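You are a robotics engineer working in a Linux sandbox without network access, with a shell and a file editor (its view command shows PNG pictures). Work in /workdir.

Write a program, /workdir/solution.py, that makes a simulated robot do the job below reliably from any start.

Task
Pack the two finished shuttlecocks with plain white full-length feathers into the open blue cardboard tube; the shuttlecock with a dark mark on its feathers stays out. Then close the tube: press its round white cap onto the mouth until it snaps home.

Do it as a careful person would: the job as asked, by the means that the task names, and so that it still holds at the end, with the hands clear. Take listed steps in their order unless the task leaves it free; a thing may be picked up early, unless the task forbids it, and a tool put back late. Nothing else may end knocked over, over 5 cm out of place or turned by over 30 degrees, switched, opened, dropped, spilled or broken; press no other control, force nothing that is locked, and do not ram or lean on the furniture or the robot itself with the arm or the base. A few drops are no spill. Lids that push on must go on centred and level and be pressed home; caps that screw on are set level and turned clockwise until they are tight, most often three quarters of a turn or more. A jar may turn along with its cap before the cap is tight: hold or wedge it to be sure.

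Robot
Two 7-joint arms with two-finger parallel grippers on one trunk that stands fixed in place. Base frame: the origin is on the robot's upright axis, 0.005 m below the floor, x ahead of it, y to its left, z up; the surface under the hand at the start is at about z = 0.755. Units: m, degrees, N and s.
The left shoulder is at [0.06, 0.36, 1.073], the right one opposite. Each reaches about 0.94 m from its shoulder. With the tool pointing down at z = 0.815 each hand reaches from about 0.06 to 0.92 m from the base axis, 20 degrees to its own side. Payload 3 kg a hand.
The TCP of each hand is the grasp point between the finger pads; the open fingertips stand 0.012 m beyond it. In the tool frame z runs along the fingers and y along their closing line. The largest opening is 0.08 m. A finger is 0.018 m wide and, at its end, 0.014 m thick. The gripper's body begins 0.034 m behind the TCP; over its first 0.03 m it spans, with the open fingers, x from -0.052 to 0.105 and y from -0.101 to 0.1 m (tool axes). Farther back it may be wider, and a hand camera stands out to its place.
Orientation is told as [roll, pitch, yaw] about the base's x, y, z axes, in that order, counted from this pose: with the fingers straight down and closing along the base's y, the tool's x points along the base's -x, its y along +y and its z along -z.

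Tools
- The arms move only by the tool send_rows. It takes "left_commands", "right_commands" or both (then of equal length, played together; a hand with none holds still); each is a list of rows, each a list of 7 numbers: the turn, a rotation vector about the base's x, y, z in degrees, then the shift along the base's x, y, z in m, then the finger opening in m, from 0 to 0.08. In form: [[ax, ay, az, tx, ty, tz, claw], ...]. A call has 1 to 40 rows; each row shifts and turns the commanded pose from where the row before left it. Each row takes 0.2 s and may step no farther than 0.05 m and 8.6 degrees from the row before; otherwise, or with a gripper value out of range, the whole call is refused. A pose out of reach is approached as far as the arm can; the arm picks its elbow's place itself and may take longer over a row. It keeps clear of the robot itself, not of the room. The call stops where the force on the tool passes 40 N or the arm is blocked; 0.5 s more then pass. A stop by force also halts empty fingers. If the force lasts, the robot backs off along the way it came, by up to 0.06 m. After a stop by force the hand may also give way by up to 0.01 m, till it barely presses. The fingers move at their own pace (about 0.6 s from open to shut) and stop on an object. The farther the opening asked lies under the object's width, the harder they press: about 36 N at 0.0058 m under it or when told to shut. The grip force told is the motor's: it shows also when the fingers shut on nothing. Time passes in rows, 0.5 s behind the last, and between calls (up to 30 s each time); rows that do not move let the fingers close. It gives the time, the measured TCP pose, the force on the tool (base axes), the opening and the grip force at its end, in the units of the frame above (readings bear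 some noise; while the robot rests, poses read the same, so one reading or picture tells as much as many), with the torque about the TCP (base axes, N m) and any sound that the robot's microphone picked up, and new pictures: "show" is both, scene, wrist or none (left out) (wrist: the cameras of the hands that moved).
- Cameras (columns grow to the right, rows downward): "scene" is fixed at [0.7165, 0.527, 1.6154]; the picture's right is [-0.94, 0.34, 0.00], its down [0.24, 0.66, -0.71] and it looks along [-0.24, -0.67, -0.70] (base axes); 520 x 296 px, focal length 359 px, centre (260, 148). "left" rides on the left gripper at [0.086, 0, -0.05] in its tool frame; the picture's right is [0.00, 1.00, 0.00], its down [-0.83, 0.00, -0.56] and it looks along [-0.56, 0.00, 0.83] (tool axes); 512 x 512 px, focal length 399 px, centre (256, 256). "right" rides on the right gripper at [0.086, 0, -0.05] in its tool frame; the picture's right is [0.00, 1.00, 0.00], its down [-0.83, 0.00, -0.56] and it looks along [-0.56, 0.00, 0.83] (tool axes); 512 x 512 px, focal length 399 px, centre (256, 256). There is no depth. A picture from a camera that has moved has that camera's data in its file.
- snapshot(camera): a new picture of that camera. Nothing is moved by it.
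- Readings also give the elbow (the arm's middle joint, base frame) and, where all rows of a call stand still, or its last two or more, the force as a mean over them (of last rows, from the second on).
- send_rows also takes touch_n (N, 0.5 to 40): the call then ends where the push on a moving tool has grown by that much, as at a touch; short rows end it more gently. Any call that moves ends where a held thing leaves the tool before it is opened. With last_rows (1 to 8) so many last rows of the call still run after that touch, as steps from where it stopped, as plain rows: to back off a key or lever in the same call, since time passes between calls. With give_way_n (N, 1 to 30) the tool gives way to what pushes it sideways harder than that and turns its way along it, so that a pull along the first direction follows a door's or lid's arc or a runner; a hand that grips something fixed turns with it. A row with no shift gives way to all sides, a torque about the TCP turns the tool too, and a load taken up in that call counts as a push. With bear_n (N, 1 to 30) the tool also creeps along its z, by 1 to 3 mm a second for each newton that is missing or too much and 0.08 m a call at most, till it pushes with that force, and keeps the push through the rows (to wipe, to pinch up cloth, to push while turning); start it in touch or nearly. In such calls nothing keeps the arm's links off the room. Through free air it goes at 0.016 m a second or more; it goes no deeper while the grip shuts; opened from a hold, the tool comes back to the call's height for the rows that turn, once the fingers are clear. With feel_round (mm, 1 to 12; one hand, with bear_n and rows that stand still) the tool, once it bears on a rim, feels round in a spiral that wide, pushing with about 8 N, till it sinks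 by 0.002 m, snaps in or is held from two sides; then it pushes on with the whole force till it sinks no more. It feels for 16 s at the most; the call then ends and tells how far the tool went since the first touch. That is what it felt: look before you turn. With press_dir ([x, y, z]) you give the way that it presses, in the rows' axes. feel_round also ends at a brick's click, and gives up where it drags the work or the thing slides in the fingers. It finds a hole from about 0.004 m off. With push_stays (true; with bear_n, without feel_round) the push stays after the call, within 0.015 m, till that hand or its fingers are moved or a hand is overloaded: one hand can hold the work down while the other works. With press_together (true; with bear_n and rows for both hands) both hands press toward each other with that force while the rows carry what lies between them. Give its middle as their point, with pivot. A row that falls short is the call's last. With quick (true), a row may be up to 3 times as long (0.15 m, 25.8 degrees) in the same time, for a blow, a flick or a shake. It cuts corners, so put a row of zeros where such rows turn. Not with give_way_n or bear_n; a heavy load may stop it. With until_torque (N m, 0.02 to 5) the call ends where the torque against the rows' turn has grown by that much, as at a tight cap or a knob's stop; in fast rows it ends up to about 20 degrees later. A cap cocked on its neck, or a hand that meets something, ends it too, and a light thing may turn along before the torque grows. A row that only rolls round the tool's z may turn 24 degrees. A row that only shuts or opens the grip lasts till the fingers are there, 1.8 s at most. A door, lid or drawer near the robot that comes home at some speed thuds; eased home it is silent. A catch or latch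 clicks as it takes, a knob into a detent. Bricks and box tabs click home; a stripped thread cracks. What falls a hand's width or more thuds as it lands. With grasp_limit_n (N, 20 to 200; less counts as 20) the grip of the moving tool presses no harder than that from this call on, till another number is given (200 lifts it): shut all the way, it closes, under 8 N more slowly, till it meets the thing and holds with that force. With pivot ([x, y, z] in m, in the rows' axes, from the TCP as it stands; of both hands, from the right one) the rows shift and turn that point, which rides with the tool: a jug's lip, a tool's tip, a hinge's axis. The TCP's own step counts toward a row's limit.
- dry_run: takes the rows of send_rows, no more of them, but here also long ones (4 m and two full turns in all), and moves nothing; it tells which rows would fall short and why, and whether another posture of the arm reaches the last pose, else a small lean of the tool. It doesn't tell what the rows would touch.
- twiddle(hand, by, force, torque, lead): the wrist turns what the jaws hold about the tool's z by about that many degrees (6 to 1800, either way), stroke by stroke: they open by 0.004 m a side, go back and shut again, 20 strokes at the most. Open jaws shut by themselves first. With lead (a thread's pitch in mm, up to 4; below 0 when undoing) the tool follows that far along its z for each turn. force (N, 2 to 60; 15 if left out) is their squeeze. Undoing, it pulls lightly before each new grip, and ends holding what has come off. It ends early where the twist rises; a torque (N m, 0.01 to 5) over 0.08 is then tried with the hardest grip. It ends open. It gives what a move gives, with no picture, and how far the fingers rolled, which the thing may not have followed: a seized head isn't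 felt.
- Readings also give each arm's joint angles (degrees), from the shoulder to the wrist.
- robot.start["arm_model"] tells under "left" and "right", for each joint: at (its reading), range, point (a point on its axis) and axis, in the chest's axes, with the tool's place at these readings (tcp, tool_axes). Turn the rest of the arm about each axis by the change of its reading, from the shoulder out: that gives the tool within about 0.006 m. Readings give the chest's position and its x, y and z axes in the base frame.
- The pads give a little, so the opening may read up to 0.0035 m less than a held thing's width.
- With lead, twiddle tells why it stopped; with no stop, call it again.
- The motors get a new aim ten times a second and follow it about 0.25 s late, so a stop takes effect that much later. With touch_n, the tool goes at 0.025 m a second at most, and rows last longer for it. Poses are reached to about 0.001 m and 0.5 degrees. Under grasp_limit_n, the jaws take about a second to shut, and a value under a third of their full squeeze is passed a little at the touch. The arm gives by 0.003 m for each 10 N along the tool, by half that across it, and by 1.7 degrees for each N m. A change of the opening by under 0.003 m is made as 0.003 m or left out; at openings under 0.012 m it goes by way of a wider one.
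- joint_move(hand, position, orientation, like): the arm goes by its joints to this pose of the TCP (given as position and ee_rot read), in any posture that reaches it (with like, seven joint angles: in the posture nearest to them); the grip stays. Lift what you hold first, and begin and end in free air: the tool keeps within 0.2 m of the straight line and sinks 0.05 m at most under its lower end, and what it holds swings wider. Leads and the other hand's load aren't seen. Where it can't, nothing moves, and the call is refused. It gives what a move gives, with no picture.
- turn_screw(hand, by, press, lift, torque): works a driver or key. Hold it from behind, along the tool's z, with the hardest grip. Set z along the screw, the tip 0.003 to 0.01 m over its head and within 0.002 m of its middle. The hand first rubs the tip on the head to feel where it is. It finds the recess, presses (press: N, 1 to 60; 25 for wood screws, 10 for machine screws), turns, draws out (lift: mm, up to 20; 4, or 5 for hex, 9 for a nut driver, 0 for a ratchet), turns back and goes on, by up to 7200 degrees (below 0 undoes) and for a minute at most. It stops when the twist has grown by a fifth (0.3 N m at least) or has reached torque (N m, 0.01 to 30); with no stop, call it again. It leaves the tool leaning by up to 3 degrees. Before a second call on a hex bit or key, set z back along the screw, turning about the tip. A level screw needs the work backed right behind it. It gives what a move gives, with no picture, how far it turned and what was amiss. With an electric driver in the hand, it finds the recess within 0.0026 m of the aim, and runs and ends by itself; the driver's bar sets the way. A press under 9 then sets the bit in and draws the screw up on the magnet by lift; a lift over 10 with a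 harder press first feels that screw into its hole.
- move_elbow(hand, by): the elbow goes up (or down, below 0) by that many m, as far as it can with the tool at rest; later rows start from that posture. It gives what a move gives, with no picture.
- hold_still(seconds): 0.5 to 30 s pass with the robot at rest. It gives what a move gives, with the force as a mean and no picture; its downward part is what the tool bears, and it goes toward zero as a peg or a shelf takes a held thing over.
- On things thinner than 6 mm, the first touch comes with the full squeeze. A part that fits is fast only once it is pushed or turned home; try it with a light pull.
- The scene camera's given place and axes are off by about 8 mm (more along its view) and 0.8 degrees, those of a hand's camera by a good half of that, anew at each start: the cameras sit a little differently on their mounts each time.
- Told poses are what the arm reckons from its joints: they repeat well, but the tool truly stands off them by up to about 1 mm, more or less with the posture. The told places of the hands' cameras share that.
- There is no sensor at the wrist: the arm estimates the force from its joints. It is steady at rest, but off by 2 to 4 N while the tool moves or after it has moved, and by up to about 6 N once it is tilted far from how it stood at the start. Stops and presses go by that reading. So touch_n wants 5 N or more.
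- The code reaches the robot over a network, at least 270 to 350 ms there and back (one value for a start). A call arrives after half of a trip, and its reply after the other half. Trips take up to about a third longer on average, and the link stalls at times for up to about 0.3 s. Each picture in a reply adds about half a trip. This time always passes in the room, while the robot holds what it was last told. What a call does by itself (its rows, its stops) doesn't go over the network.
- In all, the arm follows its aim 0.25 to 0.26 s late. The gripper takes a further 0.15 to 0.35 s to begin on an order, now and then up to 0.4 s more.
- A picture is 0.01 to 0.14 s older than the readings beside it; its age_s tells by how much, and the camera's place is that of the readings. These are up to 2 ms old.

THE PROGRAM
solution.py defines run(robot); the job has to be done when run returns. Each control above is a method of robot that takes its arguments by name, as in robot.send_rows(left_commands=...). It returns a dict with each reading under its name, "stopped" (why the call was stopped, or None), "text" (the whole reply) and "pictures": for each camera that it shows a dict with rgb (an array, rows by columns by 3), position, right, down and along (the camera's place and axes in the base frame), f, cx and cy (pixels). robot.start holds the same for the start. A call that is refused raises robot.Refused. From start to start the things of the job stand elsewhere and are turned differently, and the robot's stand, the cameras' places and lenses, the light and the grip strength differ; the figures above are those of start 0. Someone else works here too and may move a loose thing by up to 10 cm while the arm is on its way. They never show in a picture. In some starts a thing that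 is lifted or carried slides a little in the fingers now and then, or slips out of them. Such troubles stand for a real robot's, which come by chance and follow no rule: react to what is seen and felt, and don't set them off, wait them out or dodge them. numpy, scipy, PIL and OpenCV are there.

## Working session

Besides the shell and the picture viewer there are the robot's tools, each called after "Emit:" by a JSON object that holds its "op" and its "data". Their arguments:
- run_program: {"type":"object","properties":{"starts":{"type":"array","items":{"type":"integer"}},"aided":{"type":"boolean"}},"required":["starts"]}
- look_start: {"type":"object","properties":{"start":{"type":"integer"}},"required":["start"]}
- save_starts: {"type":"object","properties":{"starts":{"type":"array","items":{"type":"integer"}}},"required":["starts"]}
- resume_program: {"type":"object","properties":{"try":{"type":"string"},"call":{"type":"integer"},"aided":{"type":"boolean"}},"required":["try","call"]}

Start 0 reads:
t: 0.0
left_position: [0.4738, 0.1052, 1.2905]
left_ee_rot: [0.0, 0.1, 0.0]
left_wrist_force: [0.0, 0.0, 0.0]
left_ft_torque: [0.0, 0.0, 0.0]
left_width: 0.08
left_grasp_force: 0.0
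left_joint angles: [24.8, -11.6, 5.9, 99.1, 1.2, 92.4, 30.7]
left_elbow: [0.0721, 0.3451, 1.3989]
right_position: [0.5079, -0.2672, 1.2112]
right_ee_rot: [0.0, 0.0, 0.0]
right_wrist_force: [0.0, 0.0, 0.0]
right_ft_torque: [0.0, 0.0, 0.0]
right_width: 0.08
right_grasp_force: 0.1
right_joint angles: [6.0, -18.7, 4.8, 118.0, 1.6, 80.7, 10.3]
right_elbow: [0.0361, -0.356, 1.399]
chest position: [0.0, 0.0001, 1.073]
chest axes: [[1.0, -0.0002, 0.0], [0.0002, 1.0, 0.0], [0.0, 0.0, 1.0]]
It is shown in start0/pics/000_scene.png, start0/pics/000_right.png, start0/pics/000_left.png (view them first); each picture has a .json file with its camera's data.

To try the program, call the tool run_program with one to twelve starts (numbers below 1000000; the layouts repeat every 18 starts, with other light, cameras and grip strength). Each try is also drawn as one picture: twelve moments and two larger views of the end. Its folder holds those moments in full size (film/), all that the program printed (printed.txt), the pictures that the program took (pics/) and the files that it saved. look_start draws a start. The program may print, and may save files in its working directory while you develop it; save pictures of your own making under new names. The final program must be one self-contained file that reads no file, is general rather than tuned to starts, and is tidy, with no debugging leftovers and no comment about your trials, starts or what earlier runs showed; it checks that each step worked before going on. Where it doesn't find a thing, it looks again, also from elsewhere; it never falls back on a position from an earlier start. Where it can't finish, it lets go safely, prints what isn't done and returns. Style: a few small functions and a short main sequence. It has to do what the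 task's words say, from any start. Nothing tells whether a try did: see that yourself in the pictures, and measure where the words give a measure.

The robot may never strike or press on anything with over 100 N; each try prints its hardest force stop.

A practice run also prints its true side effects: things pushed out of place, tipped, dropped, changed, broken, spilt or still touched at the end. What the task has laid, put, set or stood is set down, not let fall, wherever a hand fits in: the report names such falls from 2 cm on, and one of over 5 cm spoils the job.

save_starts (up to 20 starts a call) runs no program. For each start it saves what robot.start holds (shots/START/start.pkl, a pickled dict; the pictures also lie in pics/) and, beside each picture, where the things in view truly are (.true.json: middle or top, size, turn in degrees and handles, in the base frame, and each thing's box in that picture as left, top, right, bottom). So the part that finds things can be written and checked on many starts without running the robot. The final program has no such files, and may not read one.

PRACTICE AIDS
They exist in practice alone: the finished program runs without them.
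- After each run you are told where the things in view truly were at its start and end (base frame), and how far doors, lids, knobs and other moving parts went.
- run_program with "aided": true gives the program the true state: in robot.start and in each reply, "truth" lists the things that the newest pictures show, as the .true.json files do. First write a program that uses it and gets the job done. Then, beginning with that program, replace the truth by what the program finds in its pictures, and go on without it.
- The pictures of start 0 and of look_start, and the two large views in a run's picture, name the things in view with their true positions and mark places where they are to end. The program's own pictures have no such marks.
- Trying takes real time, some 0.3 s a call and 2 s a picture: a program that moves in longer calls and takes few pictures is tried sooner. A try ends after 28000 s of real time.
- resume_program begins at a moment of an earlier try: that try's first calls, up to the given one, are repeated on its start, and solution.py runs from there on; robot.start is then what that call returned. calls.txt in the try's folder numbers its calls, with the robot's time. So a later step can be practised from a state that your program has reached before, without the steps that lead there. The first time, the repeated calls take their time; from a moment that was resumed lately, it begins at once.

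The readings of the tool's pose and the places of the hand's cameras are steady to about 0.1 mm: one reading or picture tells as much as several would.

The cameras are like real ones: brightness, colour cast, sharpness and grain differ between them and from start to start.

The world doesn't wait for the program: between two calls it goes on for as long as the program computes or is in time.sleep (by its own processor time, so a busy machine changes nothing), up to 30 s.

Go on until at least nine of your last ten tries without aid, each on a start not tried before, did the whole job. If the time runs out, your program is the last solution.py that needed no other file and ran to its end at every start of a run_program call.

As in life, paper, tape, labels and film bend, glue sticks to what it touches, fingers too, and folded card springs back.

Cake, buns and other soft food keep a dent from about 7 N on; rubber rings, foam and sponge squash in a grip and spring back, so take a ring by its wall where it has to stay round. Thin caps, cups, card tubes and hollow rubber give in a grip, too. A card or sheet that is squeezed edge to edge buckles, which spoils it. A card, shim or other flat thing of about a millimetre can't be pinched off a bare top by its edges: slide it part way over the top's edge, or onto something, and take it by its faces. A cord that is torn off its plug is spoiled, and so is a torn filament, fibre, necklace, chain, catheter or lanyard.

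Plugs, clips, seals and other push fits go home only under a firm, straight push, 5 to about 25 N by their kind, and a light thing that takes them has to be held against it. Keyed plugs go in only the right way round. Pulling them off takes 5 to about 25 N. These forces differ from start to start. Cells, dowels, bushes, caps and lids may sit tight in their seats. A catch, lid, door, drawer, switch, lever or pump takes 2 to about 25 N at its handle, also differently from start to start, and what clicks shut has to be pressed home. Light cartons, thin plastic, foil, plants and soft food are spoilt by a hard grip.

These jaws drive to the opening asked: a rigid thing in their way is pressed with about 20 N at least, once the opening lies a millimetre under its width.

```bash
cd /workdir; ls -laR . | head -50; cat start0/pics/*.json; nproc; python3 -V
```

```text
.:
total 16
drwxr-xr-x  4 agent agent 4096 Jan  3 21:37 .
drwxr-xr-x 22 root  root  4096 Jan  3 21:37 ..
drwxr-xr-x  2 agent agent 4096 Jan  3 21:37 pics
drwxr-xr-x  3 agent agent 4096 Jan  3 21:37 start0

./pics:
total 8
drwxr-xr-x 2 agent agent 4096 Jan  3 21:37 .
drwxr-xr-x 4 agent agent 4096 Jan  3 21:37 ..

./start0:
total 12
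drwxr-xr-x 3 agent agent 4096 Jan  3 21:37 .
drwxr-xr-x 4 agent agent 4096 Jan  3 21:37 ..
drwxr-xr-x 2 agent agent 4096 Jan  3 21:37 pics

./start0/pics:
total 920
drwxr-xr-x 2 agent agent   4096 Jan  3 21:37 .
drwxr-xr-x 3 agent agent   4096 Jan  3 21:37 ..
-rw-r--r-- 1 agent agent    196 Jan  1  1970 000_left.json
-rw-r--r-- 1 agent agent 329332 Jan  1  1970 000_left.png
-rw-r--r-- 1 agent agent    198 Jan  1  1970 000_right.json
-rw-r--r-- 1 agent agent 368528 Jan  1  1970 000_right.png
-rw-r--r-- 1 agent agent    197 Jan  1  1970 000_scene.json
-rw-r--r-- 1 agent agent 220676 Jan  1  1970 000_scene.png
{"position": [0.3873, 0.1042, 1.3405], "right": [0.0003, 1.0, -0.0006], "down": [0.8269, 0.0001, 0.5624], "along": [0.5624, -0.0007, -0.8269], "f": 398.8, "cx": 256.0, "cy": 256.0, "age_s": 0.018}{"position": [0.4213, -0.2669, 1.2616], "right": [0.0011, 1.0, -0.0004], "down": [0.8261, -0.0006, 0.5635], "along": [0.5635, -0.0009, -0.8261], "f": 398.8, "cx": 256.0, "cy": 256.0, "age_s": 0.023}{"position": [0.7165, 0.527, 1.6154], "right": [-0.9414, 0.3372, 0.0], "down": [0.2374, 0.6628, -0.7101], "along": [-0.2395, -0.6685, -0.7041], "f": 359.1, "cx": 260.0, "cy": 148.0, "age_s": 0.024}2
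Python 3.13.15
```

View /workdir/start0/pics/000_scene.png

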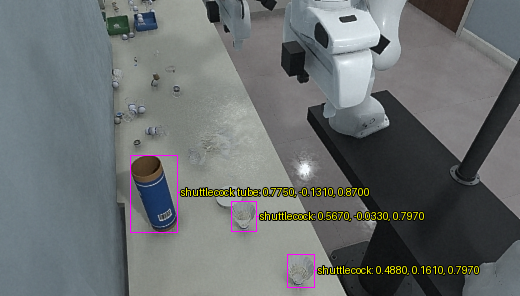

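View /workdir/start0/pics/000_right.png

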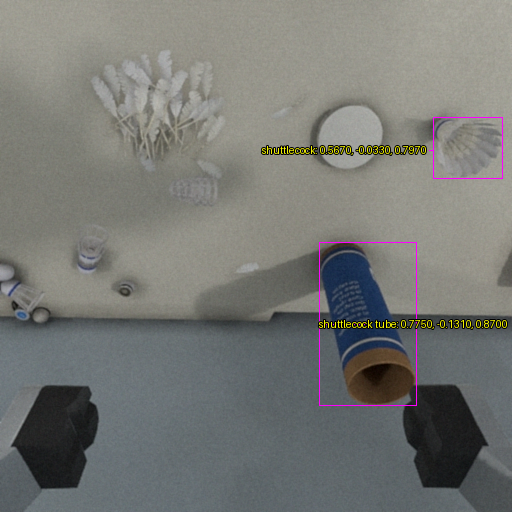

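View /workdir/start0/pics/000_left.png

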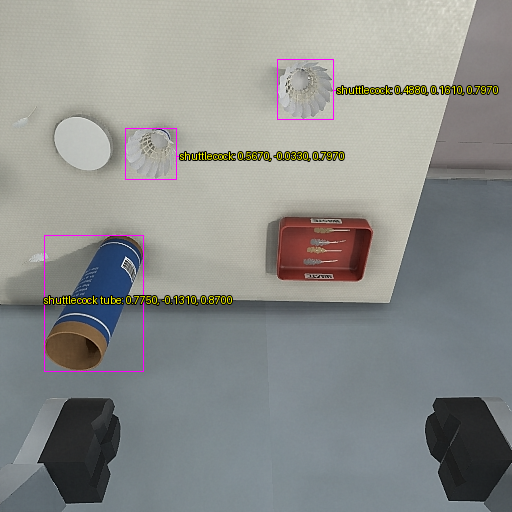

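Emit:
{"op": "save_starts", "data": {"starts": [0,1,2,3,4,5,6,7,8,9,10,11,12,13,14,15,16,17]}}

```text
shots/0: start.pkl, pics/000_scene.true.json, pics/000_right.true.json, pics/000_left.true.json
shots/1: start.pkl, pics/000_scene.true.json, pics/000_right.true.json, pics/000_left.true.json
shots/2: start.pkl, pics/000_scene.true.json, pics/000_right.true.json, pics/000_left.true.json
shots/3: start.pkl, pics/000_scene.true.json, pics/000_right.true.json, pics/000_left.true.json
shots/4: start.pkl, pics/000_scene.true.json, pics/000_right.true.json, pics/000_left.true.json
shots/5: start.pkl, pics/000_scene.true.json, pics/000_right.true.json, pics/000_left.true.json
shots/6: start.pkl, pics/000_scene.true.json, pics/000_right.true.json, pics/000_left.true.json
shots/7: start.pkl, pics/000_scene.true.json, pics/000_right.true.json, pics/000_left.true.json
shots/8: start.pkl, pics/000_scene.true.json, pics/000_right.true.json, pics/000_left.true.json
shots/9: start.pkl, pics/000_scene.true.json, pics/000_right.true.json, pics/000_left.true.json
shots/10: start.pkl, pics/000_scene.true.json, pics/000_right.true.json, pics/000_left.true.json
shots/11: start.pkl, pics/000_scene.true.json, pics/000_right.true.json, pics/000_left.true.json
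shots/12: start.pkl, pics/000_scene.true.json, pics/000_right.true.json, pics/000_left.true.json
shots/13: start.pkl, pics/000_scene.true.json, pics/000_right.true.json, pics/000_left.true.json
shots/14: start.pkl, pics/000_scene.true.json, pics/000_right.true.json, pics/000_left.true.json
shots/15: start.pkl, pics/000_scene.true.json, pics/000_right.true.json, pics/000_left.true.json
shots/16: start.pkl, pics/000_scene.true.json, pics/000_right.true.json, pics/000_left.true.json
shots/17: start.pkl, pics/000_scene.true.json, pics/000_right.true.json, pics/000_left.true.json
```

```bash
cd /workdir; ls shots/0/pics; cat shots/0/pics/*.true.json; echo; python3 -c "
import pickle
d=pickle.load(open('shots/0/start.pkl','rb'))
for k,v in d.items():
    if k!='pictures': print(k,v)
for k,v in d['pictures'].items(): print(k,{a:(b if a!='rgb' else b.shape) for a,b in v.items()})
"
```

```text
000_left.json
000_left.png
000_left.true.json
000_right.json
000_right.png
000_right.true.json
000_scene.json
000_scene.png
000_scene.true.json
{"time_s": 0.0, "things": [{"name": "shuttlecock", "centre": [0.488, 0.161, 0.797], "size": [0.065, 0.065, 0.085], "yaw": -38.0, "tilt": 0, "foot_top_z": [0.755, 0.84], "box": [277, 59, 333, 119]}, {"name": "shuttlecock tube", "centre": [0.775, -0.131, 0.87], "size": [0.073, 0.073, 0.23], "yaw": 76.0, "tilt": 0, "foot_top_z": [0.755, 0.985], "box": [44, 235, 143, 371]}, {"name": "shuttlecock", "centre": [0.567, -0.033, 0.797], "size": [0.065, 0.065, 0.085], "yaw": -56.0, "tilt": 0, "foot_top_z": [0.755, 0.84], "box": [125, 128, 176, 179]}]}{"time_s": 0.0, "things": [{"name": "shuttlecock", "centre": [0.488, 0.161, 0.797], "size": [0.065, 0.065, 0.085], "yaw": -38.0, "tilt": 0, "foot_top_z": [0.755, 0.84]}, {"name": "shuttlecock tube", "centre": [0.775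, -0.131, 0.87], "size": [0.073, 0.073, 0.23], "yaw": 76.0, "tilt": 0, "foot_top_z": [0.755, 0.985], "box": [319, 242, 416, 405]}, {"name": "shuttlecock", "centre": [0.567, -0.033, 0.797], "size": [0.065, 0.065, 0.085], "yaw": -56.0, "tilt": 0, "foot_top_z": [0.755, 0.84], "box": [433, 117, 502, 178]}]}{"time_s": 0.0, "things": [{"name": "shuttlecock", "centre": [0.488, 0.161, 0.797], "size": [0.065, 0.065, 0.085], "yaw": -38.0, "tilt": 0, "foot_top_z": [0.755, 0.84], "box": [287, 254, 314, 287]}, {"name": "shuttlecock tube", "centre": [0.775, -0.131, 0.87], "size": [0.073, 0.073, 0.23], "yaw": 76.0, "tilt": 0, "foot_top_z": [0.755, 0.985], "box": [130, 155, 177, 232]}, {"name": "shuttlecock", "centre": [0.567, -0.033, 0.797], "size": [0.065, 0.065, 0.085], "yaw": -56.0, "tilt": 0, "foot_top_z": [0.755, 0.84], "box": [231, 201, 256, 231]}]}
stopped None
text t: 0.0
left_position: [0.4738, 0.1052, 1.2905]
left_ee_rot: [0.0, 0.1, 0.0]
left_wrist_force: [0.0, 0.0, 0.0]
left_ft_torque: [0.0, 0.0, 0.0]
left_width: 0.08
left_grasp_force: 0.0
left_joint angles: [24.8, -11.6, 5.9, 99.1, 1.2, 92.4, 30.7]
left_elbow: [0.0721, 0.3451, 1.3989]
right_position: [0.5079, -0.2672, 1.2112]
right_ee_rot: [0.0, 0.0, 0.0]
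right_wrist_force: [0.0, 0.0, 0.0]
right_ft_torque: [0.0, 0.0, 0.0]
right_width: 0.08
right_grasp_force: 0.1
right_joint angles: [6.0, -18.7, 4.8, 118.0, 1.6, 80.7, 10.3]
right_elbow: [0.0361, -0.356, 1.399]
chest position: [0.0, 0.0001, 1.073]
chest axes: [[1.0, -0.0002, 0.0], [0.0002, 1.0, 0.0], [0.0, 0.0, 1.0]]
t 0.0
left_position [0.4738, 0.1052, 1.2905]
left_ee_rot [0.0, 0.1, 0.0]
left_wrist_force [0.0, 0.0, 0.0]
left_ft_torque [0.0, 0.0, 0.0]
left_width 0.08
left_grasp_force 0.0
left_joint angles [24.8, -11.6, 5.9, 99.1, 1.2, 92.4, 30.7]
left_elbow [0.0721, 0.3451, 1.3989]
right_position [0.5079, -0.2672, 1.2112]
right_ee_rot [0.0, 0.0, 0.0]
right_wrist_force [0.0, 0.0, 0.0]
right_ft_torque [0.0, 0.0, 0.0]
right_width 0.08
right_grasp_force 0.1
right_joint angles [6.0, -18.7, 4.8, 118.0, 1.6, 80.7, 10.3]
right_elbow [0.0361, -0.356, 1.399]
chest position [0.0, 0.0001, 1.073]
chest axes [[1.0, -0.0002, 0.0], [0.0002, 1.0, 0.0], [0.0, 0.0, 1.0]]
arm_model {'left': {'at': [24.78, -11.59, 5.91, 99.14, 1.2, 92.45, 30.67], 'range': [[-164.0, 164.0], [-99.0, 99.0], [-164.0, 164.0], [6.0, 174.0], [-164.0, 164.0], [-33.0, 179.0], [-209.0, 119.0]], 'point': [[0.06, 0.36, 0.0], [0.06, 0.36, 0.0], [0.0024, 0.3866, 0.3096], [0.0718, 0.3452, 0.326], [0.3981, 0.1501, 0.4245], [0.3981, 0.1501, 0.4245], [0.4738, 0.1053, 0.3174]], 'axis': [[0.0, 0.0, -1.0], [0.4192, 0.9079, 0.0], [0.1824, -0.0842, -0.9796], [0.5085, 0.8608, 0.0207], [-0.8598, 0.5089, -0.0417], [0.5094, 0.8605, -0.0002], [0.001, -0.0004, 1.0]], 'slides': [False, False, False, False, False, False, False], 'tcp': [0.4737, 0.1053, 0.2174], 'tool_axes': [[-1.0, -0.0009, 0.001], [-0.0009, 1.0, 0.0004], [-0.001, 0.0004, -1.0]]}, 'right': {'at': [6.03, -18.73, 4.81, 117.97, 1.6, 80.66, 10.31], 'range': [[-164.0, 164.0], [-99.0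, 99.0], [-164.0, 164.0], [6.0, 174.0], [-164.0, 164.0], [-33.0, 179.0], [-209.0, 119.0]], 'point': [[0.06, -0.36, 0.0], [0.06, -0.36, 0.0], [-0.0409, -0.3707, 0.2993], [0.0358, -0.3556, 0.3257], [0.4213, -0.2831, 0.345], [0.4213, -0.2831, 0.345], [0.5079, -0.2672, 0.2381]], 'axis': [[0.0, 0.0, 1.0], [-0.105, 0.9945, 0.0], [-0.3194, -0.0337, 0.947], [-0.1836, 0.9826, -0.0269], [0.9709, 0.1769, -0.1616], [-0.1792, 0.9838, 0.0007], [0.0005, 0.0008, -1.0]], 'slides': [False, False, False, False, False, False, False], 'tcp': [0.508, -0.2671, 0.1381], 'tool_axes': [[-1.0, -0.0003, -0.0005], [-0.0003, 1.0, 0.0008], [0.0005, 0.0008, -1.0]]}}
scene {'position': array([0.7165, 0.527 , 1.6154]), 'right': array([-0.9414,  0.3372,  0.    ]), 'down': array([ 0.2374,  0.6628, -0.7101]), 'along': array([-0.2395, -0.6685, -0.7041]), 'f': 359.1, 'cx': 260.0, 'cy': 148.0, 'age_s': 0.024, 'rgb': (296, 520, 3)}
right {'position': array([ 0.4213, -0.2669,  1.2616]), 'right': array([ 1.1e-03,  1.0e+00, -4.0e-04]), 'down': array([ 8.261e-01, -6.000e-04,  5.635e-01]), 'along': array([ 0.5635, -0.0009, -0.8261]), 'f': 398.8, 'cx': 256.0, 'cy': 256.0, 'age_s': 0.023, 'rgb': (512, 512, 3)}
left {'position': array([0.3873, 0.1042, 1.3405]), 'right': array([ 3.e-04,  1.e+00, -6.e-04]), 'down': array([8.269e-01, 1.000e-04, 5.624e-01]), 'along': array([ 5.624e-01, -7.000e-04, -8.269e-01]), 'f': 398.8, 'cx': 256.0, 'cy': 256.0, 'age_s': 0.018, 'rgb': (512, 512, 3)}
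```

```bash
cd /workdir; mkdir -p dev; cat > dev/sheet.py <<'E'
import pickle,json,numpy as np,cv2
for s in range(18):
    d=pickle.load(open(f'shots/{s}/start.pkl','rb'))
    print(s,d['left_position'],d['right_position'],d['chest position'],d['pictures']['scene']['position'],d['pictures']['left']['f'])
    seen=set()
    for c in ['left','right','scene']:
        for t in json.load(open(f'shots/{s}/pics/000_{c}.true.json'))['things']:
            t.pop('box',None)
            if str(t) not in seen: seen.add(str(t)); print('   ',*t.values())
for g in range(6):
    rows=[]
    for s in range(g*3,g*3+3):
        d=pickle.load(open(f'shots/{s}/start.pkl','rb'))['pictures']
        sc=np.zeros((512,520,3),np.uint8); h,w=d['scene']['rgb'].shape[:2]; sc[:h,:w]=d['scene']['rgb']
        cv2.putText(sc,str(s),(10,400),0,2,(255,255,0),2)
        rows.append(np.hstack([d['right']['rgb'],d['left']['rgb'],sc]))
    cv2.imwrite(f'dev/sheet{g}.png',np.vstack(rows)[...,::-1])
E
python3 dev/sheet.py
```

```text
0 [0.4738, 0.1052, 1.2905] [0.5079, -0.2672, 1.2112] [0.0, 0.0001, 1.073] [0.7165 0.527  1.6154] 398.8
    shuttlecock [0.488, 0.161, 0.797] [0.065, 0.065, 0.085] -38.0 0 [0.755, 0.84]
    shuttlecock tube [0.775, -0.131, 0.87] [0.073, 0.073, 0.23] 76.0 0 [0.755, 0.985]
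    shuttlecock [0.567, -0.033, 0.797] [0.065, 0.065, 0.085] -56.0 0 [0.755, 0.84]
1 [0.5455, 0.1708, 1.2702] [0.572, -0.2531, 1.1849] [-0.0001, -0.0001, 1.073] [0.7905 0.6202 1.4996] 398.8
    shuttlecock [0.463, 0.105, 0.784] [0.065, 0.065, 0.085] 24.0 0 [0.741, 0.826]
    shuttlecock tube [0.857, -0.013, 0.856] [0.073, 0.073, 0.23] -84.0 0 [0.741, 0.971]
    shuttlecock [0.772, -0.146, 0.784] [0.065, 0.065, 0.085] 131.0 0 [0.741, 0.826]
    feather [0.599, -0.289, 0.743] [0.05, 0.011, 0.005] -53.0 15 [0.739, 0.747]
2 [0.5247, 0.3608, 1.2657] [0.6435, -0.1396, 1.2236] [0.0001, -0.0001, 1.0729] [0.1253 0.6095 1.6116] 398.8
    shuttlecock [0.43, 0.256, 0.795] [0.065, 0.065, 0.085] 131.0 0 [0.752, 0.837]
    shuttlecock tube [0.578, 0.183, 0.867] [0.073, 0.073, 0.23] -19.0 0 [0.752, 0.982]
    shuttlecock [0.448, 0.06, 0.795] [0.065, 0.065, 0.085] 173.0 0 [0.752, 0.837]
3 [0.5547, 0.1605, 1.2229] [0.5251, -0.2388, 1.2535] [0.0, -0.0001, 1.0731] [0.7755 0.3902 1.6543] 398.8
    shuttlecock [0.483, 0.223, 0.79] [0.065, 0.065, 0.085] -126.0 0 [0.747, 0.832]
    shuttlecock tube [0.656, -0.078, 0.862] [0.073, 0.073, 0.23] -131.0 0 [0.747, 0.977]
    shuttlecock [0.496, 0.063, 0.79] [0.065, 0.065, 0.085] -26.0 0 [0.747, 0.832]
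4 [0.5996, 0.2608, 1.2291] [0.5791, -0.2605, 1.2662] [-0.0001, 0.0001, 1.0728] [ 0.3603 -0.5002  1.6564] 398.8
    shuttlecock [0.598, 0.12, 0.795] [0.065, 0.065, 0.085] 12.0 0 [0.753, 0.838]
    shuttlecock tube [0.644, -0.099, 0.868] [0.073, 0.073, 0.23] 175.0 0 [0.753, 0.983]
    shuttlecock [0.517, 0.024, 0.795] [0.065, 0.065, 0.085] -101.0 0 [0.753, 0.838]
5 [0.5297, 0.1211, 1.2218] [0.4026, -0.3256, 1.2713] [0.0001, 0.0, 1.073] [0.7156 0.584  1.5662] 398.8
    shuttlecock [0.53, 0.206, 0.796] [0.065, 0.065, 0.085] -69.0 0 [0.753, 0.838]
    shuttlecock tube [0.754, -0.218, 0.868] [0.073, 0.073, 0.23] 20.0 0 [0.753, 0.983]
    shuttlecock [0.455, -0.095, 0.796] [0.065, 0.065, 0.085] -147.0 0 [0.753, 0.838]
6 [0.5726, 0.1847, 1.248] [0.5924, -0.3714, 1.1974] [0.0002, -0.0, 1.073] [0.141  1.1001 1.947 ] 398.8
    shuttlecock [0.699, 0.107, 0.79] [0.065, 0.065, 0.085] -1.0 0 [0.747, 0.832]
    shuttlecock tube [0.796, -0.058, 0.862] [0.073, 0.073, 0.23] -74.0 0 [0.747, 0.977]
    shuttlecock [0.512, -0.083, 0.79] [0.065, 0.065, 0.085] 140.0 0 [0.747, 0.832]
    feather [0.601, -0.416, 0.763] [0.062, 0.016, 0.004] 170.0 6 [0.759, 0.768]
    feather [0.589, -0.425, 0.766] [0.072, 0.014, 0.004] -178.0 8 [0.759, 0.774]
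    feather [0.58, -0.397, 0.762] [0.069, 0.016, 0.005] -156.0 26 [0.755, 0.768]
    stalk frame [0.671, -0.367, 0.767] [0.039, 0.039, 0.04] 92.0 78 [0.743, 0.79]
    feather [0.591, -0.422, 0.762] [0.069, 0.017, 0.005] 149.0 5 [0.757, 0.766]
    feather [0.565, -0.407, 0.765] [0.068, 0.017, 0.005] 155.0 23 [0.749, 0.78]
    feather [0.564, -0.425, 0.765] [0.07, 0.016, 0.005] 173.0 18 [0.752, 0.779]
    stalk frame [0.671, -0.376, 0.765] [0.039, 0.039, 0.04] 92.0 78 [0.741, 0.788]
    feather [0.586, -0.409, 0.757] [0.071, 0.016, 0.006] -159.0 6 [0.752, 0.761]
    feather [0.568, -0.434, 0.76] [0.066, 0.016, 0.005] 124.0 8 [0.755, 0.765]
    stalk frame [0.671, -0.386, 0.762] [0.039, 0.039, 0.04] 92.0 78 [0.739, 0.786]
    feather [0.572, -0.386, 0.758] [0.071, 0.016, 0.005] 176.0 14 [0.747, 0.769]
    feather [0.575, -0.366, 0.756] [0.071, 0.015, 0.005] 118.0 25 [0.746, 0.767]
7 [0.5355, 0.37, 1.2009] [0.5309, -0.1202, 1.2544] [-0.0, 0.0001, 1.0731] [ 0.7306 -0.3631  1.6555] 398.8
    shuttlecock [0.436, 0.275, 0.791] [0.065, 0.065, 0.085] 155.0 0 [0.749, 0.834]
    shuttlecock tube [0.622, 0.153, 0.864] [0.073, 0.073, 0.23] -113.0 0 [0.749, 0.979]
    shuttlecock [0.434, 0.036, 0.791] [0.065, 0.065, 0.085] 52.0 0 [0.749, 0.834]
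8 [0.5486, 0.3236, 1.2963] [0.5587, -0.1515, 1.1918] [0.0003, 0.0, 1.073] [0.5823 0.7691 1.4302] 398.8
    shuttlecock [0.537, 0.093, 0.791] [0.065, 0.065, 0.085] -155.0 0 [0.749, 0.834]
    shuttlecock tube [0.774, 0.032, 0.864] [0.073, 0.073, 0.23] -48.0 0 [0.749, 0.979]
    shuttlecock [0.63, 0.125, 0.791] [0.065, 0.065, 0.085] 177.0 0 [0.749, 0.834]
    tube cap [0.562, -0.121, 0.756] [0.08, 0.08, 0.014] -91.0 0 [0.749, 0.763]
9 [0.5801, 0.2396, 1.2754] [0.4896, -0.22, 1.2895] [-0.0001, -0.0, 1.0731] [0.5822 0.871  1.8742] 398.8
    shuttlecock [0.412, 0.118, 0.789] [0.065, 0.065, 0.085] 152.0 0 [0.747, 0.832]
    shuttlecock tube [0.821, 0.02, 0.862] [0.073, 0.073, 0.23] -93.0 0 [0.747, 0.977]
    shuttlecock [0.514, 0.205, 0.789] [0.065, 0.065, 0.085] -21.0 0 [0.747, 0.832]
10 [0.5297, 0.4361, 1.2546] [0.5293, -0.1379, 1.2187] [0.0001, -0.0001, 1.073] [0.7401 0.703  1.5966] 398.8
    shuttlecock [0.701, 0.312, 0.799] [0.065, 0.065, 0.085] 29.0 0 [0.757, 0.842]
    shuttlecock tube [0.658, 0.115, 0.872] [0.073, 0.073, 0.23] 115.0 0 [0.757, 0.987]
    shuttlecock [0.693, 0.218, 0.799] [0.065, 0.065, 0.085] 95.0 0 [0.757, 0.842]
11 [0.4813, 0.239, 1.2186] [0.4715, -0.1136, 1.2445] [0.0, -0.0001, 1.0731] [ 0.4631 -0.5504  1.6063] 398.8
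    shuttlecock [0.575, 0.201, 0.798] [0.065, 0.065, 0.085] -56.0 0 [0.755, 0.84]
    shuttlecock tube [0.792, 0.06, 0.87] [0.073, 0.073, 0.23] -125.0 0 [0.755, 0.985]
    shuttlecock [0.446, 0.012, 0.798] [0.065, 0.065, 0.085] 171.0 0 [0.755, 0.84]
12 [0.6116, 0.2019, 1.2131] [0.4682, -0.2284, 1.2262] [0.0001, -0.0, 1.0729] [ 0.0316 -0.8212  1.6029] 398.8
    shuttlecock [0.648, 0.025, 0.787] [0.065, 0.065, 0.085] 66.0 0 [0.745, 0.83]
    shuttlecock tube [0.71, -0.107, 0.86] [0.073, 0.073, 0.23] -30.0 0 [0.745, 0.975]
    shuttlecock [0.573, -0.08, 0.787] [0.065, 0.065, 0.085] 63.0 0 [0.745, 0.83]
13 [0.5327, 0.3418, 1.207] [0.5341, -0.0742, 1.2294] [-0.0001, -0.0001, 1.0729] [0.1342 1.0719 1.6086] 398.8
    shuttlecock [0.489, 0.102, 0.801] [0.065, 0.065, 0.085] -60.0 0 [0.759, 0.844]
    shuttlecock tube [0.606, 0.185, 0.874] [0.073, 0.073, 0.23] 69.0 0 [0.759, 0.989]
    shuttlecock [0.477, 0.217, 0.801] [0.065, 0.065, 0.085] 160.0 0 [0.759, 0.844]
14 [0.5026, 0.2446, 1.2844] [0.607, -0.1841, 1.2301] [-0.0, -0.0001, 1.073] [0.7621 0.5783 1.5089] 398.8
    shuttlecock [0.676, 0.133, 0.788] [0.065, 0.065, 0.085] 141.0 0 [0.746, 0.831]
    shuttlecock tube [0.685, -0.02, 0.861] [0.073, 0.073, 0.23] -164.0 0 [0.746, 0.976]
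    shuttlecock [0.5, 0.101, 0.788] [0.065, 0.065, 0.085] -84.0 0 [0.746, 0.831]
15 [0.5496, 0.2279, 1.2898] [0.5485, -0.1478, 1.2302] [0.0001, 0.0001, 1.0729] [0.4486 0.8013 1.4649] 398.8
    shuttlecock [0.476, 0.322, 0.788] [0.065, 0.065, 0.085] 48.0 0 [0.746, 0.831]
    shuttlecock tube [0.724, 0.039, 0.861] [0.073, 0.073, 0.23] -17.0 0 [0.746, 0.976]
    shuttlecock [0.428, -0.041, 0.788] [0.065, 0.065, 0.085] -55.0 0 [0.746, 0.831]
16 [0.5694, 0.2607, 1.2389] [0.5137, -0.2216, 1.2369] [-0.0, -0.0, 1.0731] [ 0.5153 -0.6415  1.5587] 398.8
    shuttlecock [0.75, -0.057, 0.788] [0.065, 0.065, 0.085] -13.0 0 [0.745, 0.83]
    shuttlecock tube [0.84, 0.075, 0.86] [0.073, 0.073, 0.23] 97.0 0 [0.745, 0.975]
    shuttlecock [0.472, 0.165, 0.788] [0.065, 0.065, 0.085] 120.0 0 [0.745, 0.83]
17 [0.6489, 0.1457, 1.2063] [0.4462, -0.42, 1.2012] [-0.0, 0.0001, 1.0731] [ 0.749  -0.694   1.5642] 398.8
    shuttlecock [0.527, -0.013, 0.791] [0.065, 0.065, 0.085] -154.0 0 [0.749, 0.834]
    shuttlecock tube [0.731, -0.256, 0.864] [0.073, 0.073, 0.23] 157.0 0 [0.749, 0.979]
    shuttlecock [0.64, 0.005, 0.791] [0.065, 0.065, 0.085] -137.0 0 [0.749, 0.834]
```

View /workdir/dev/sheet0.png

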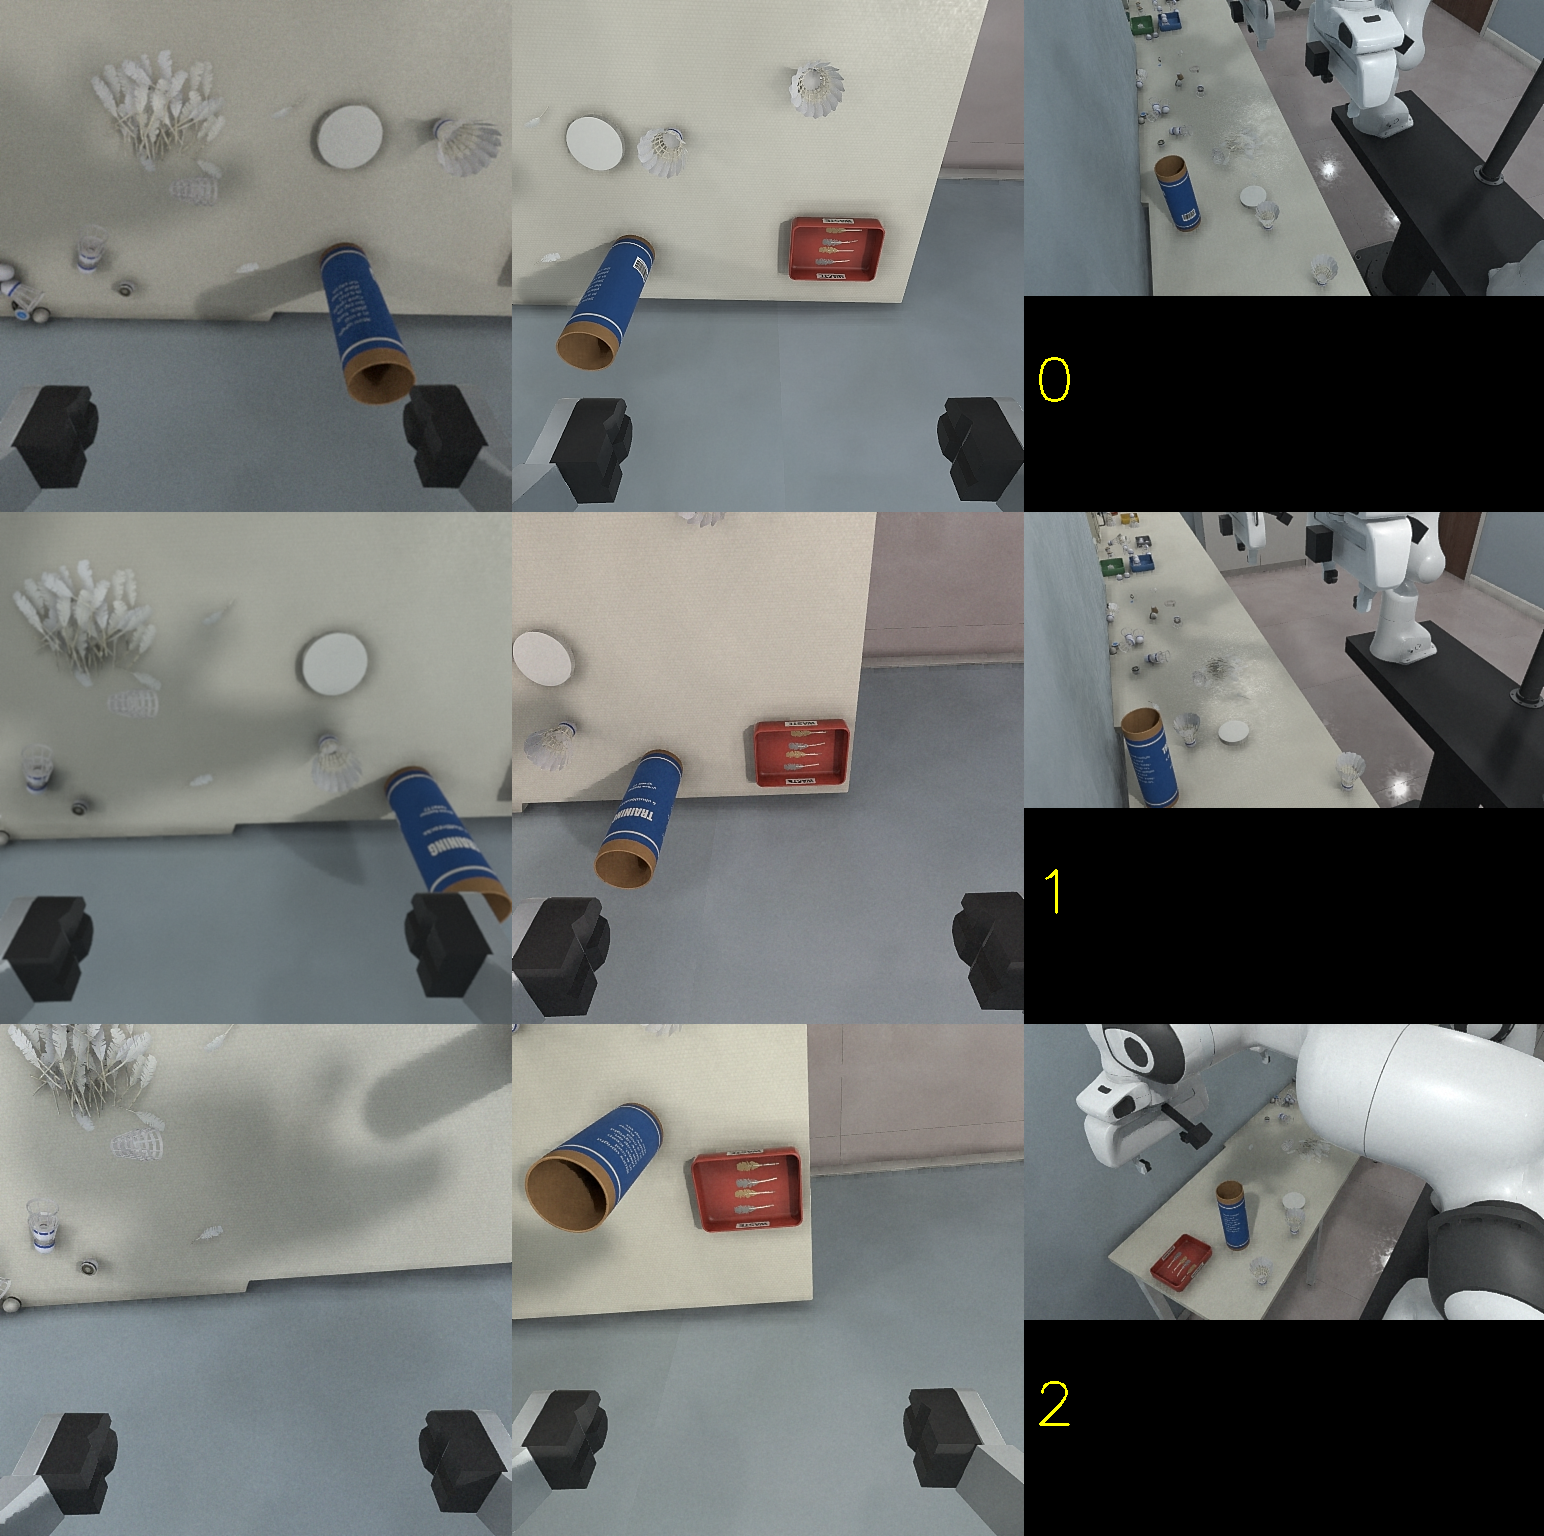

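View /workdir/dev/sheet1.png

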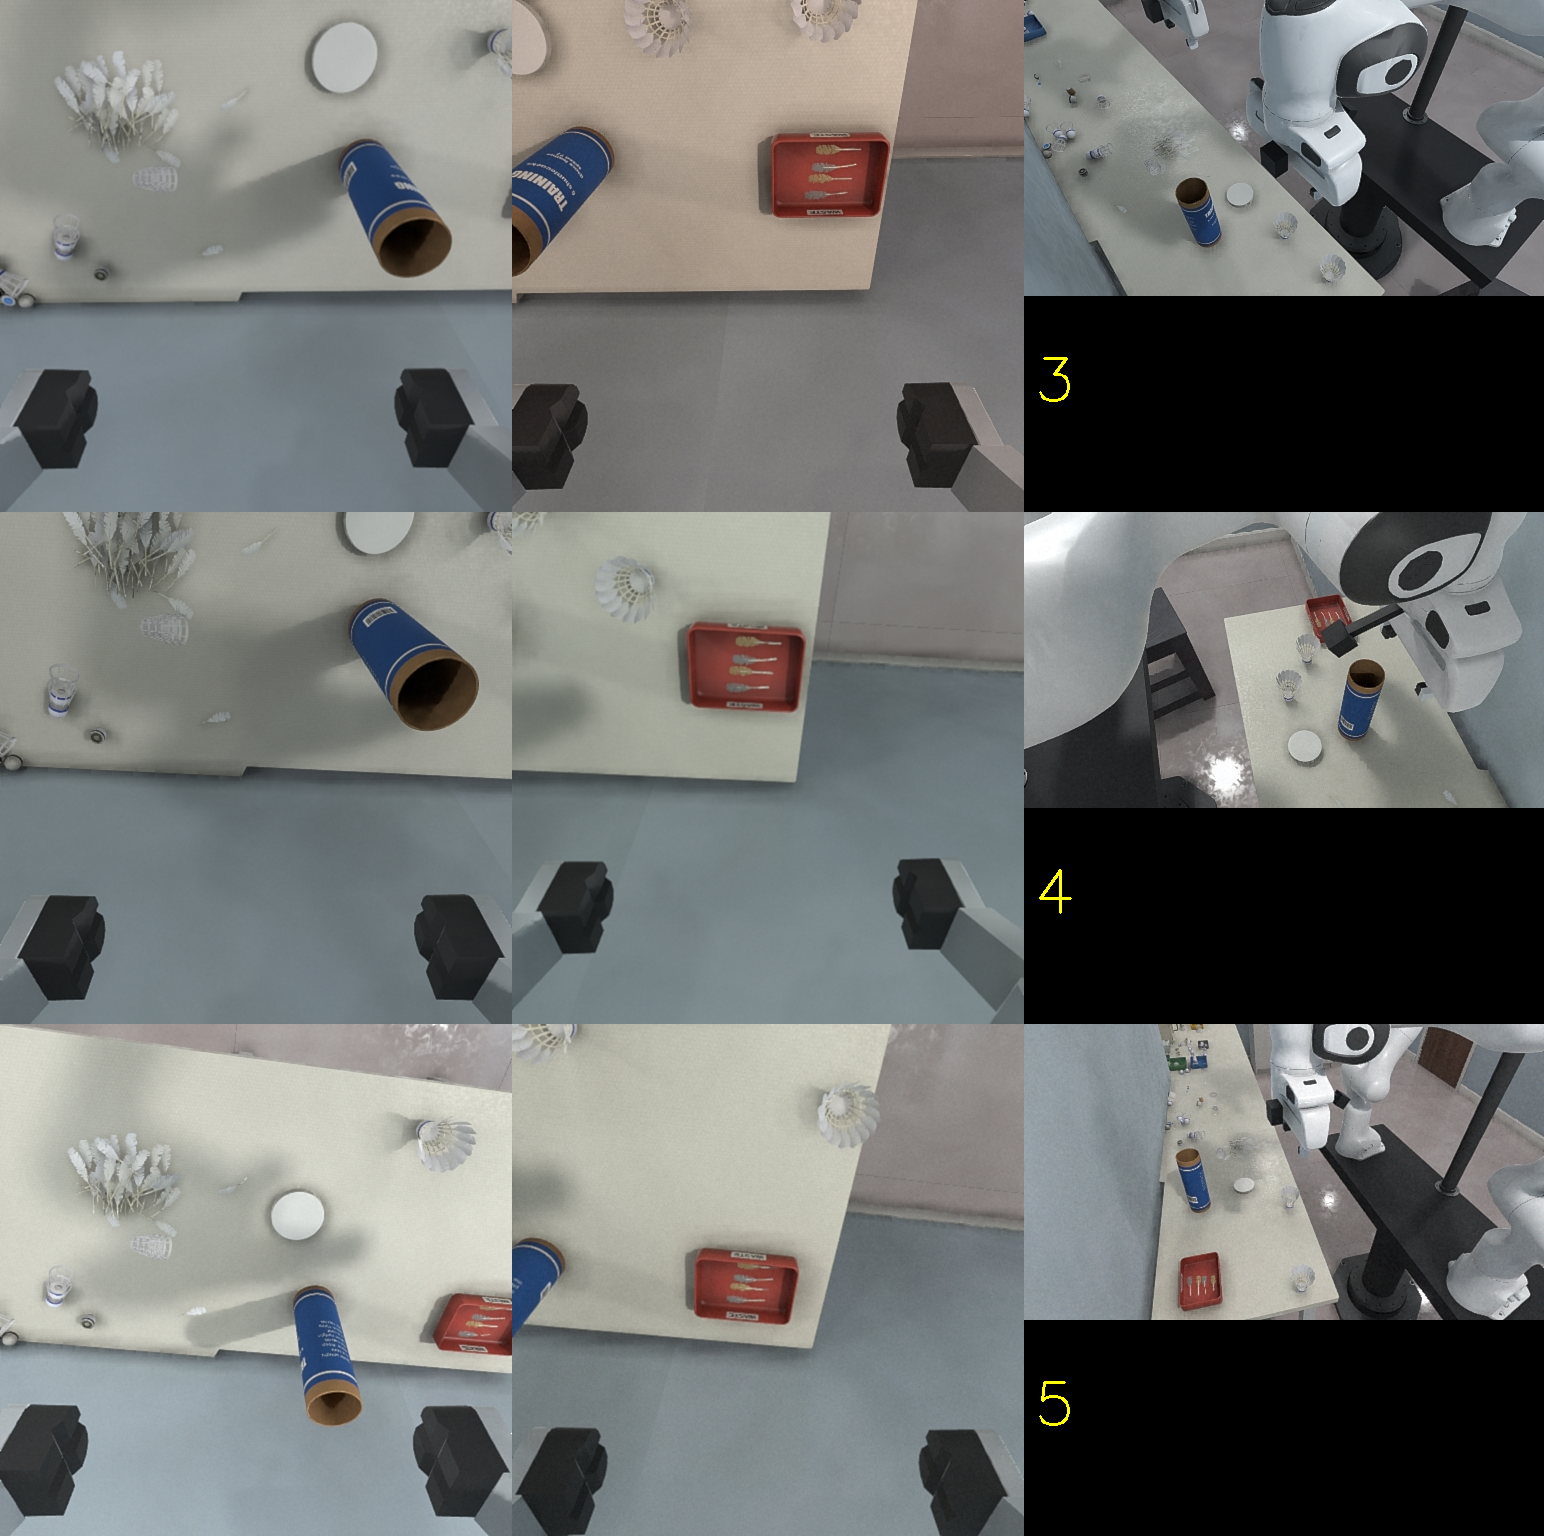

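View /workdir/dev/sheet2.png

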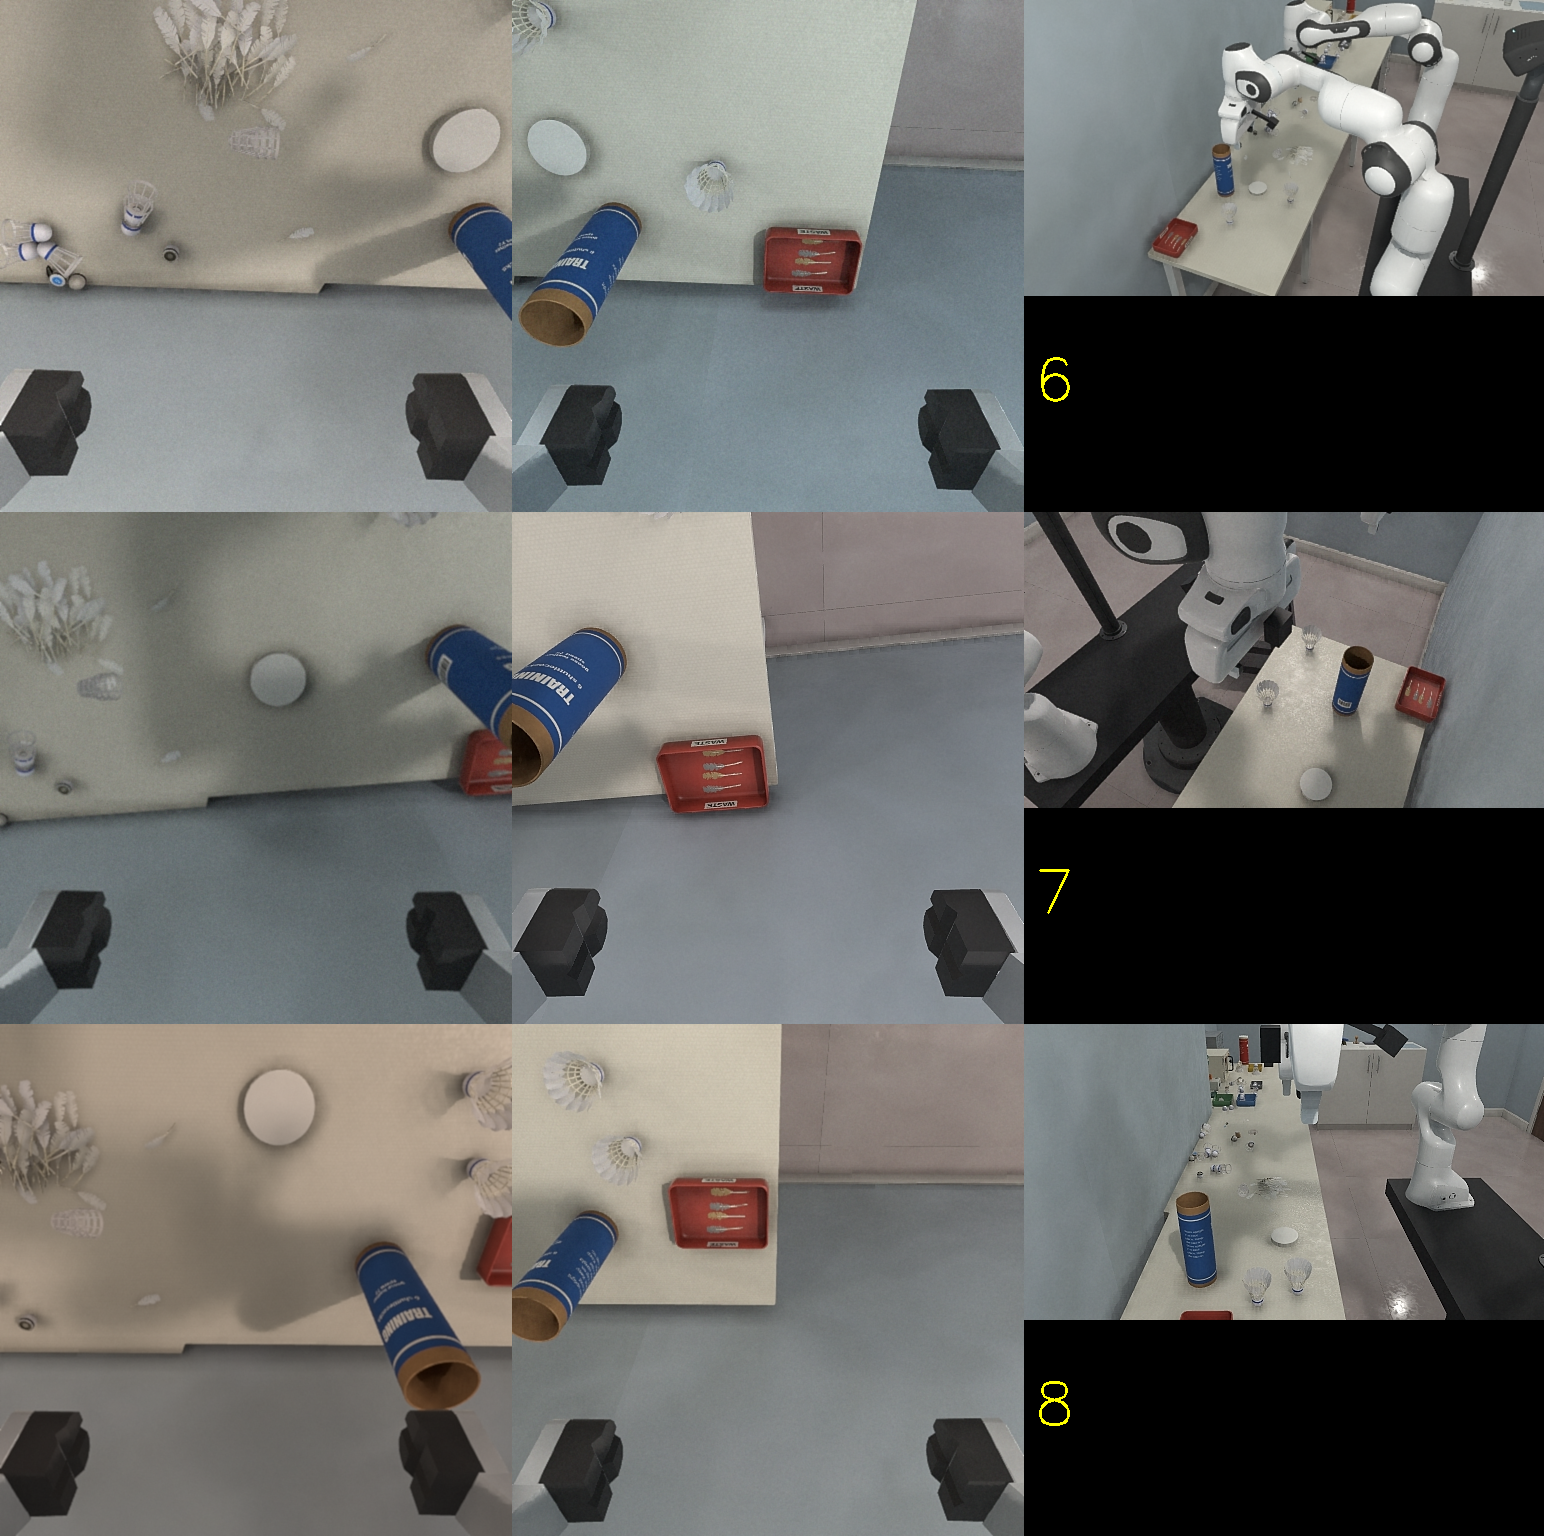

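```bash
cd /workdir; cat > dev/base.py <<'E'
import numpy as np, cv2, pickle
from scipy.spatial.transform import Rotation as Rot
R0=np.diag([-1.,1.,-1.])
def ori(roll=0,pitch=0,yaw=0): return Rot.from_euler('xyz',[roll,pitch,yaw],degrees=True)
class Bot:
    def __init__(s,robot):
        s.r=robot; s.last=robot.start; s.claw={h:robot.start[h+'_width'] for h in ('left','right')}
    def pos(s,h): return np.array(s.last[h+'_position'])
    def rot(s,h): return ori(*s.last[h+'_ee_rot'])
    def rows(s,h,p=None,R=None,claw=None,step=0.04,turn=8,n=1):
        d=np.zeros(3) if p is None else np.array(p)-s.pos(h)
        v=np.zeros(3) if R is None else (R*s.rot(h).inv()).as_rotvec(degrees=True)
        if claw is not None: s.claw[h]=claw
        n=int(max(n,np.ceil(np.linalg.norm(d)/step),np.ceil(np.linalg.norm(v)/turn)))
        return [[*map(float,v/n),*map(float,d/n),s.claw[h]]]*n
    def send(s,h,rows,**k):
        s.last=s.r.send_rows(**{h+'_commands':rows},**k); s.rep(h); return s.last
    def rep(s,h):
        l=s.last
        extra=[x for x in l['text'].split('\n') if not x.startswith(('left_','right_','chest','t:','truth'))]
        print(l['t'],h,l[h+'_position'],l[h+'_ee_rot'],'F',l[h+'_wrist_force'],'T',l[h+'_ft_torque'],'w',l[h+'_width'],l[h+'_grasp_force'],l['stopped'],[e[:300] for e in extra])
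    def go(s,h,p=None,R=None,claw=None,step=0.04,n=1,**k):
        return s.send(h,s.rows(h,p,R,claw,step,n=n),**k)
    def look(s,h,target,dist,pitch=0,yaw=0):
        R=ori(0,pitch,yaw); M=R.as_matrix()@R0
        cam=np.array(target)-dist*(M@np.array([-.56,0,.83]))
        return s.go(h,cam-M@np.array([.086,0,-.05]),R,show='wrist')
def truth(l,names=None):
    t=l.get('truth')
    if isinstance(t,dict): t=t.get('things',t)
    for x in t or []:
        if names is None or any(n in x['name'] for n in names): print('    ',x)
E
cat dev/base.py > solution.py; cat >> solution.py <<'E'
def run(robot):
    b=Bot(robot)
    print(robot.start['truth'])
    truth(b.look('right',[.7,-.8,.76],.4,0,0),['shut','cap'])
    truth(b.look('right',[.6,-1.0,.76],.4,0,-60),['shut','cap'])
    b.go('right',[.5,-.4,1.2],ori())
    truth(b.look('left',[.6,0,.76],.55,34,0),['shut','cap'])
    truth(b.look('left',[.58,-.13,.76],.25,30,0),['shut','cap'])
    b.go('left',[.45,0,1.05],ori())
    truth(b.look('left',[.488,.161,.8],.2,30,0),['shut','cap'])
    truth(b.look('left',[.488,.161,.8],.2,-25,0),['shut','cap'])
    print(b.last['text'])
E
```

```text
(no output)
```

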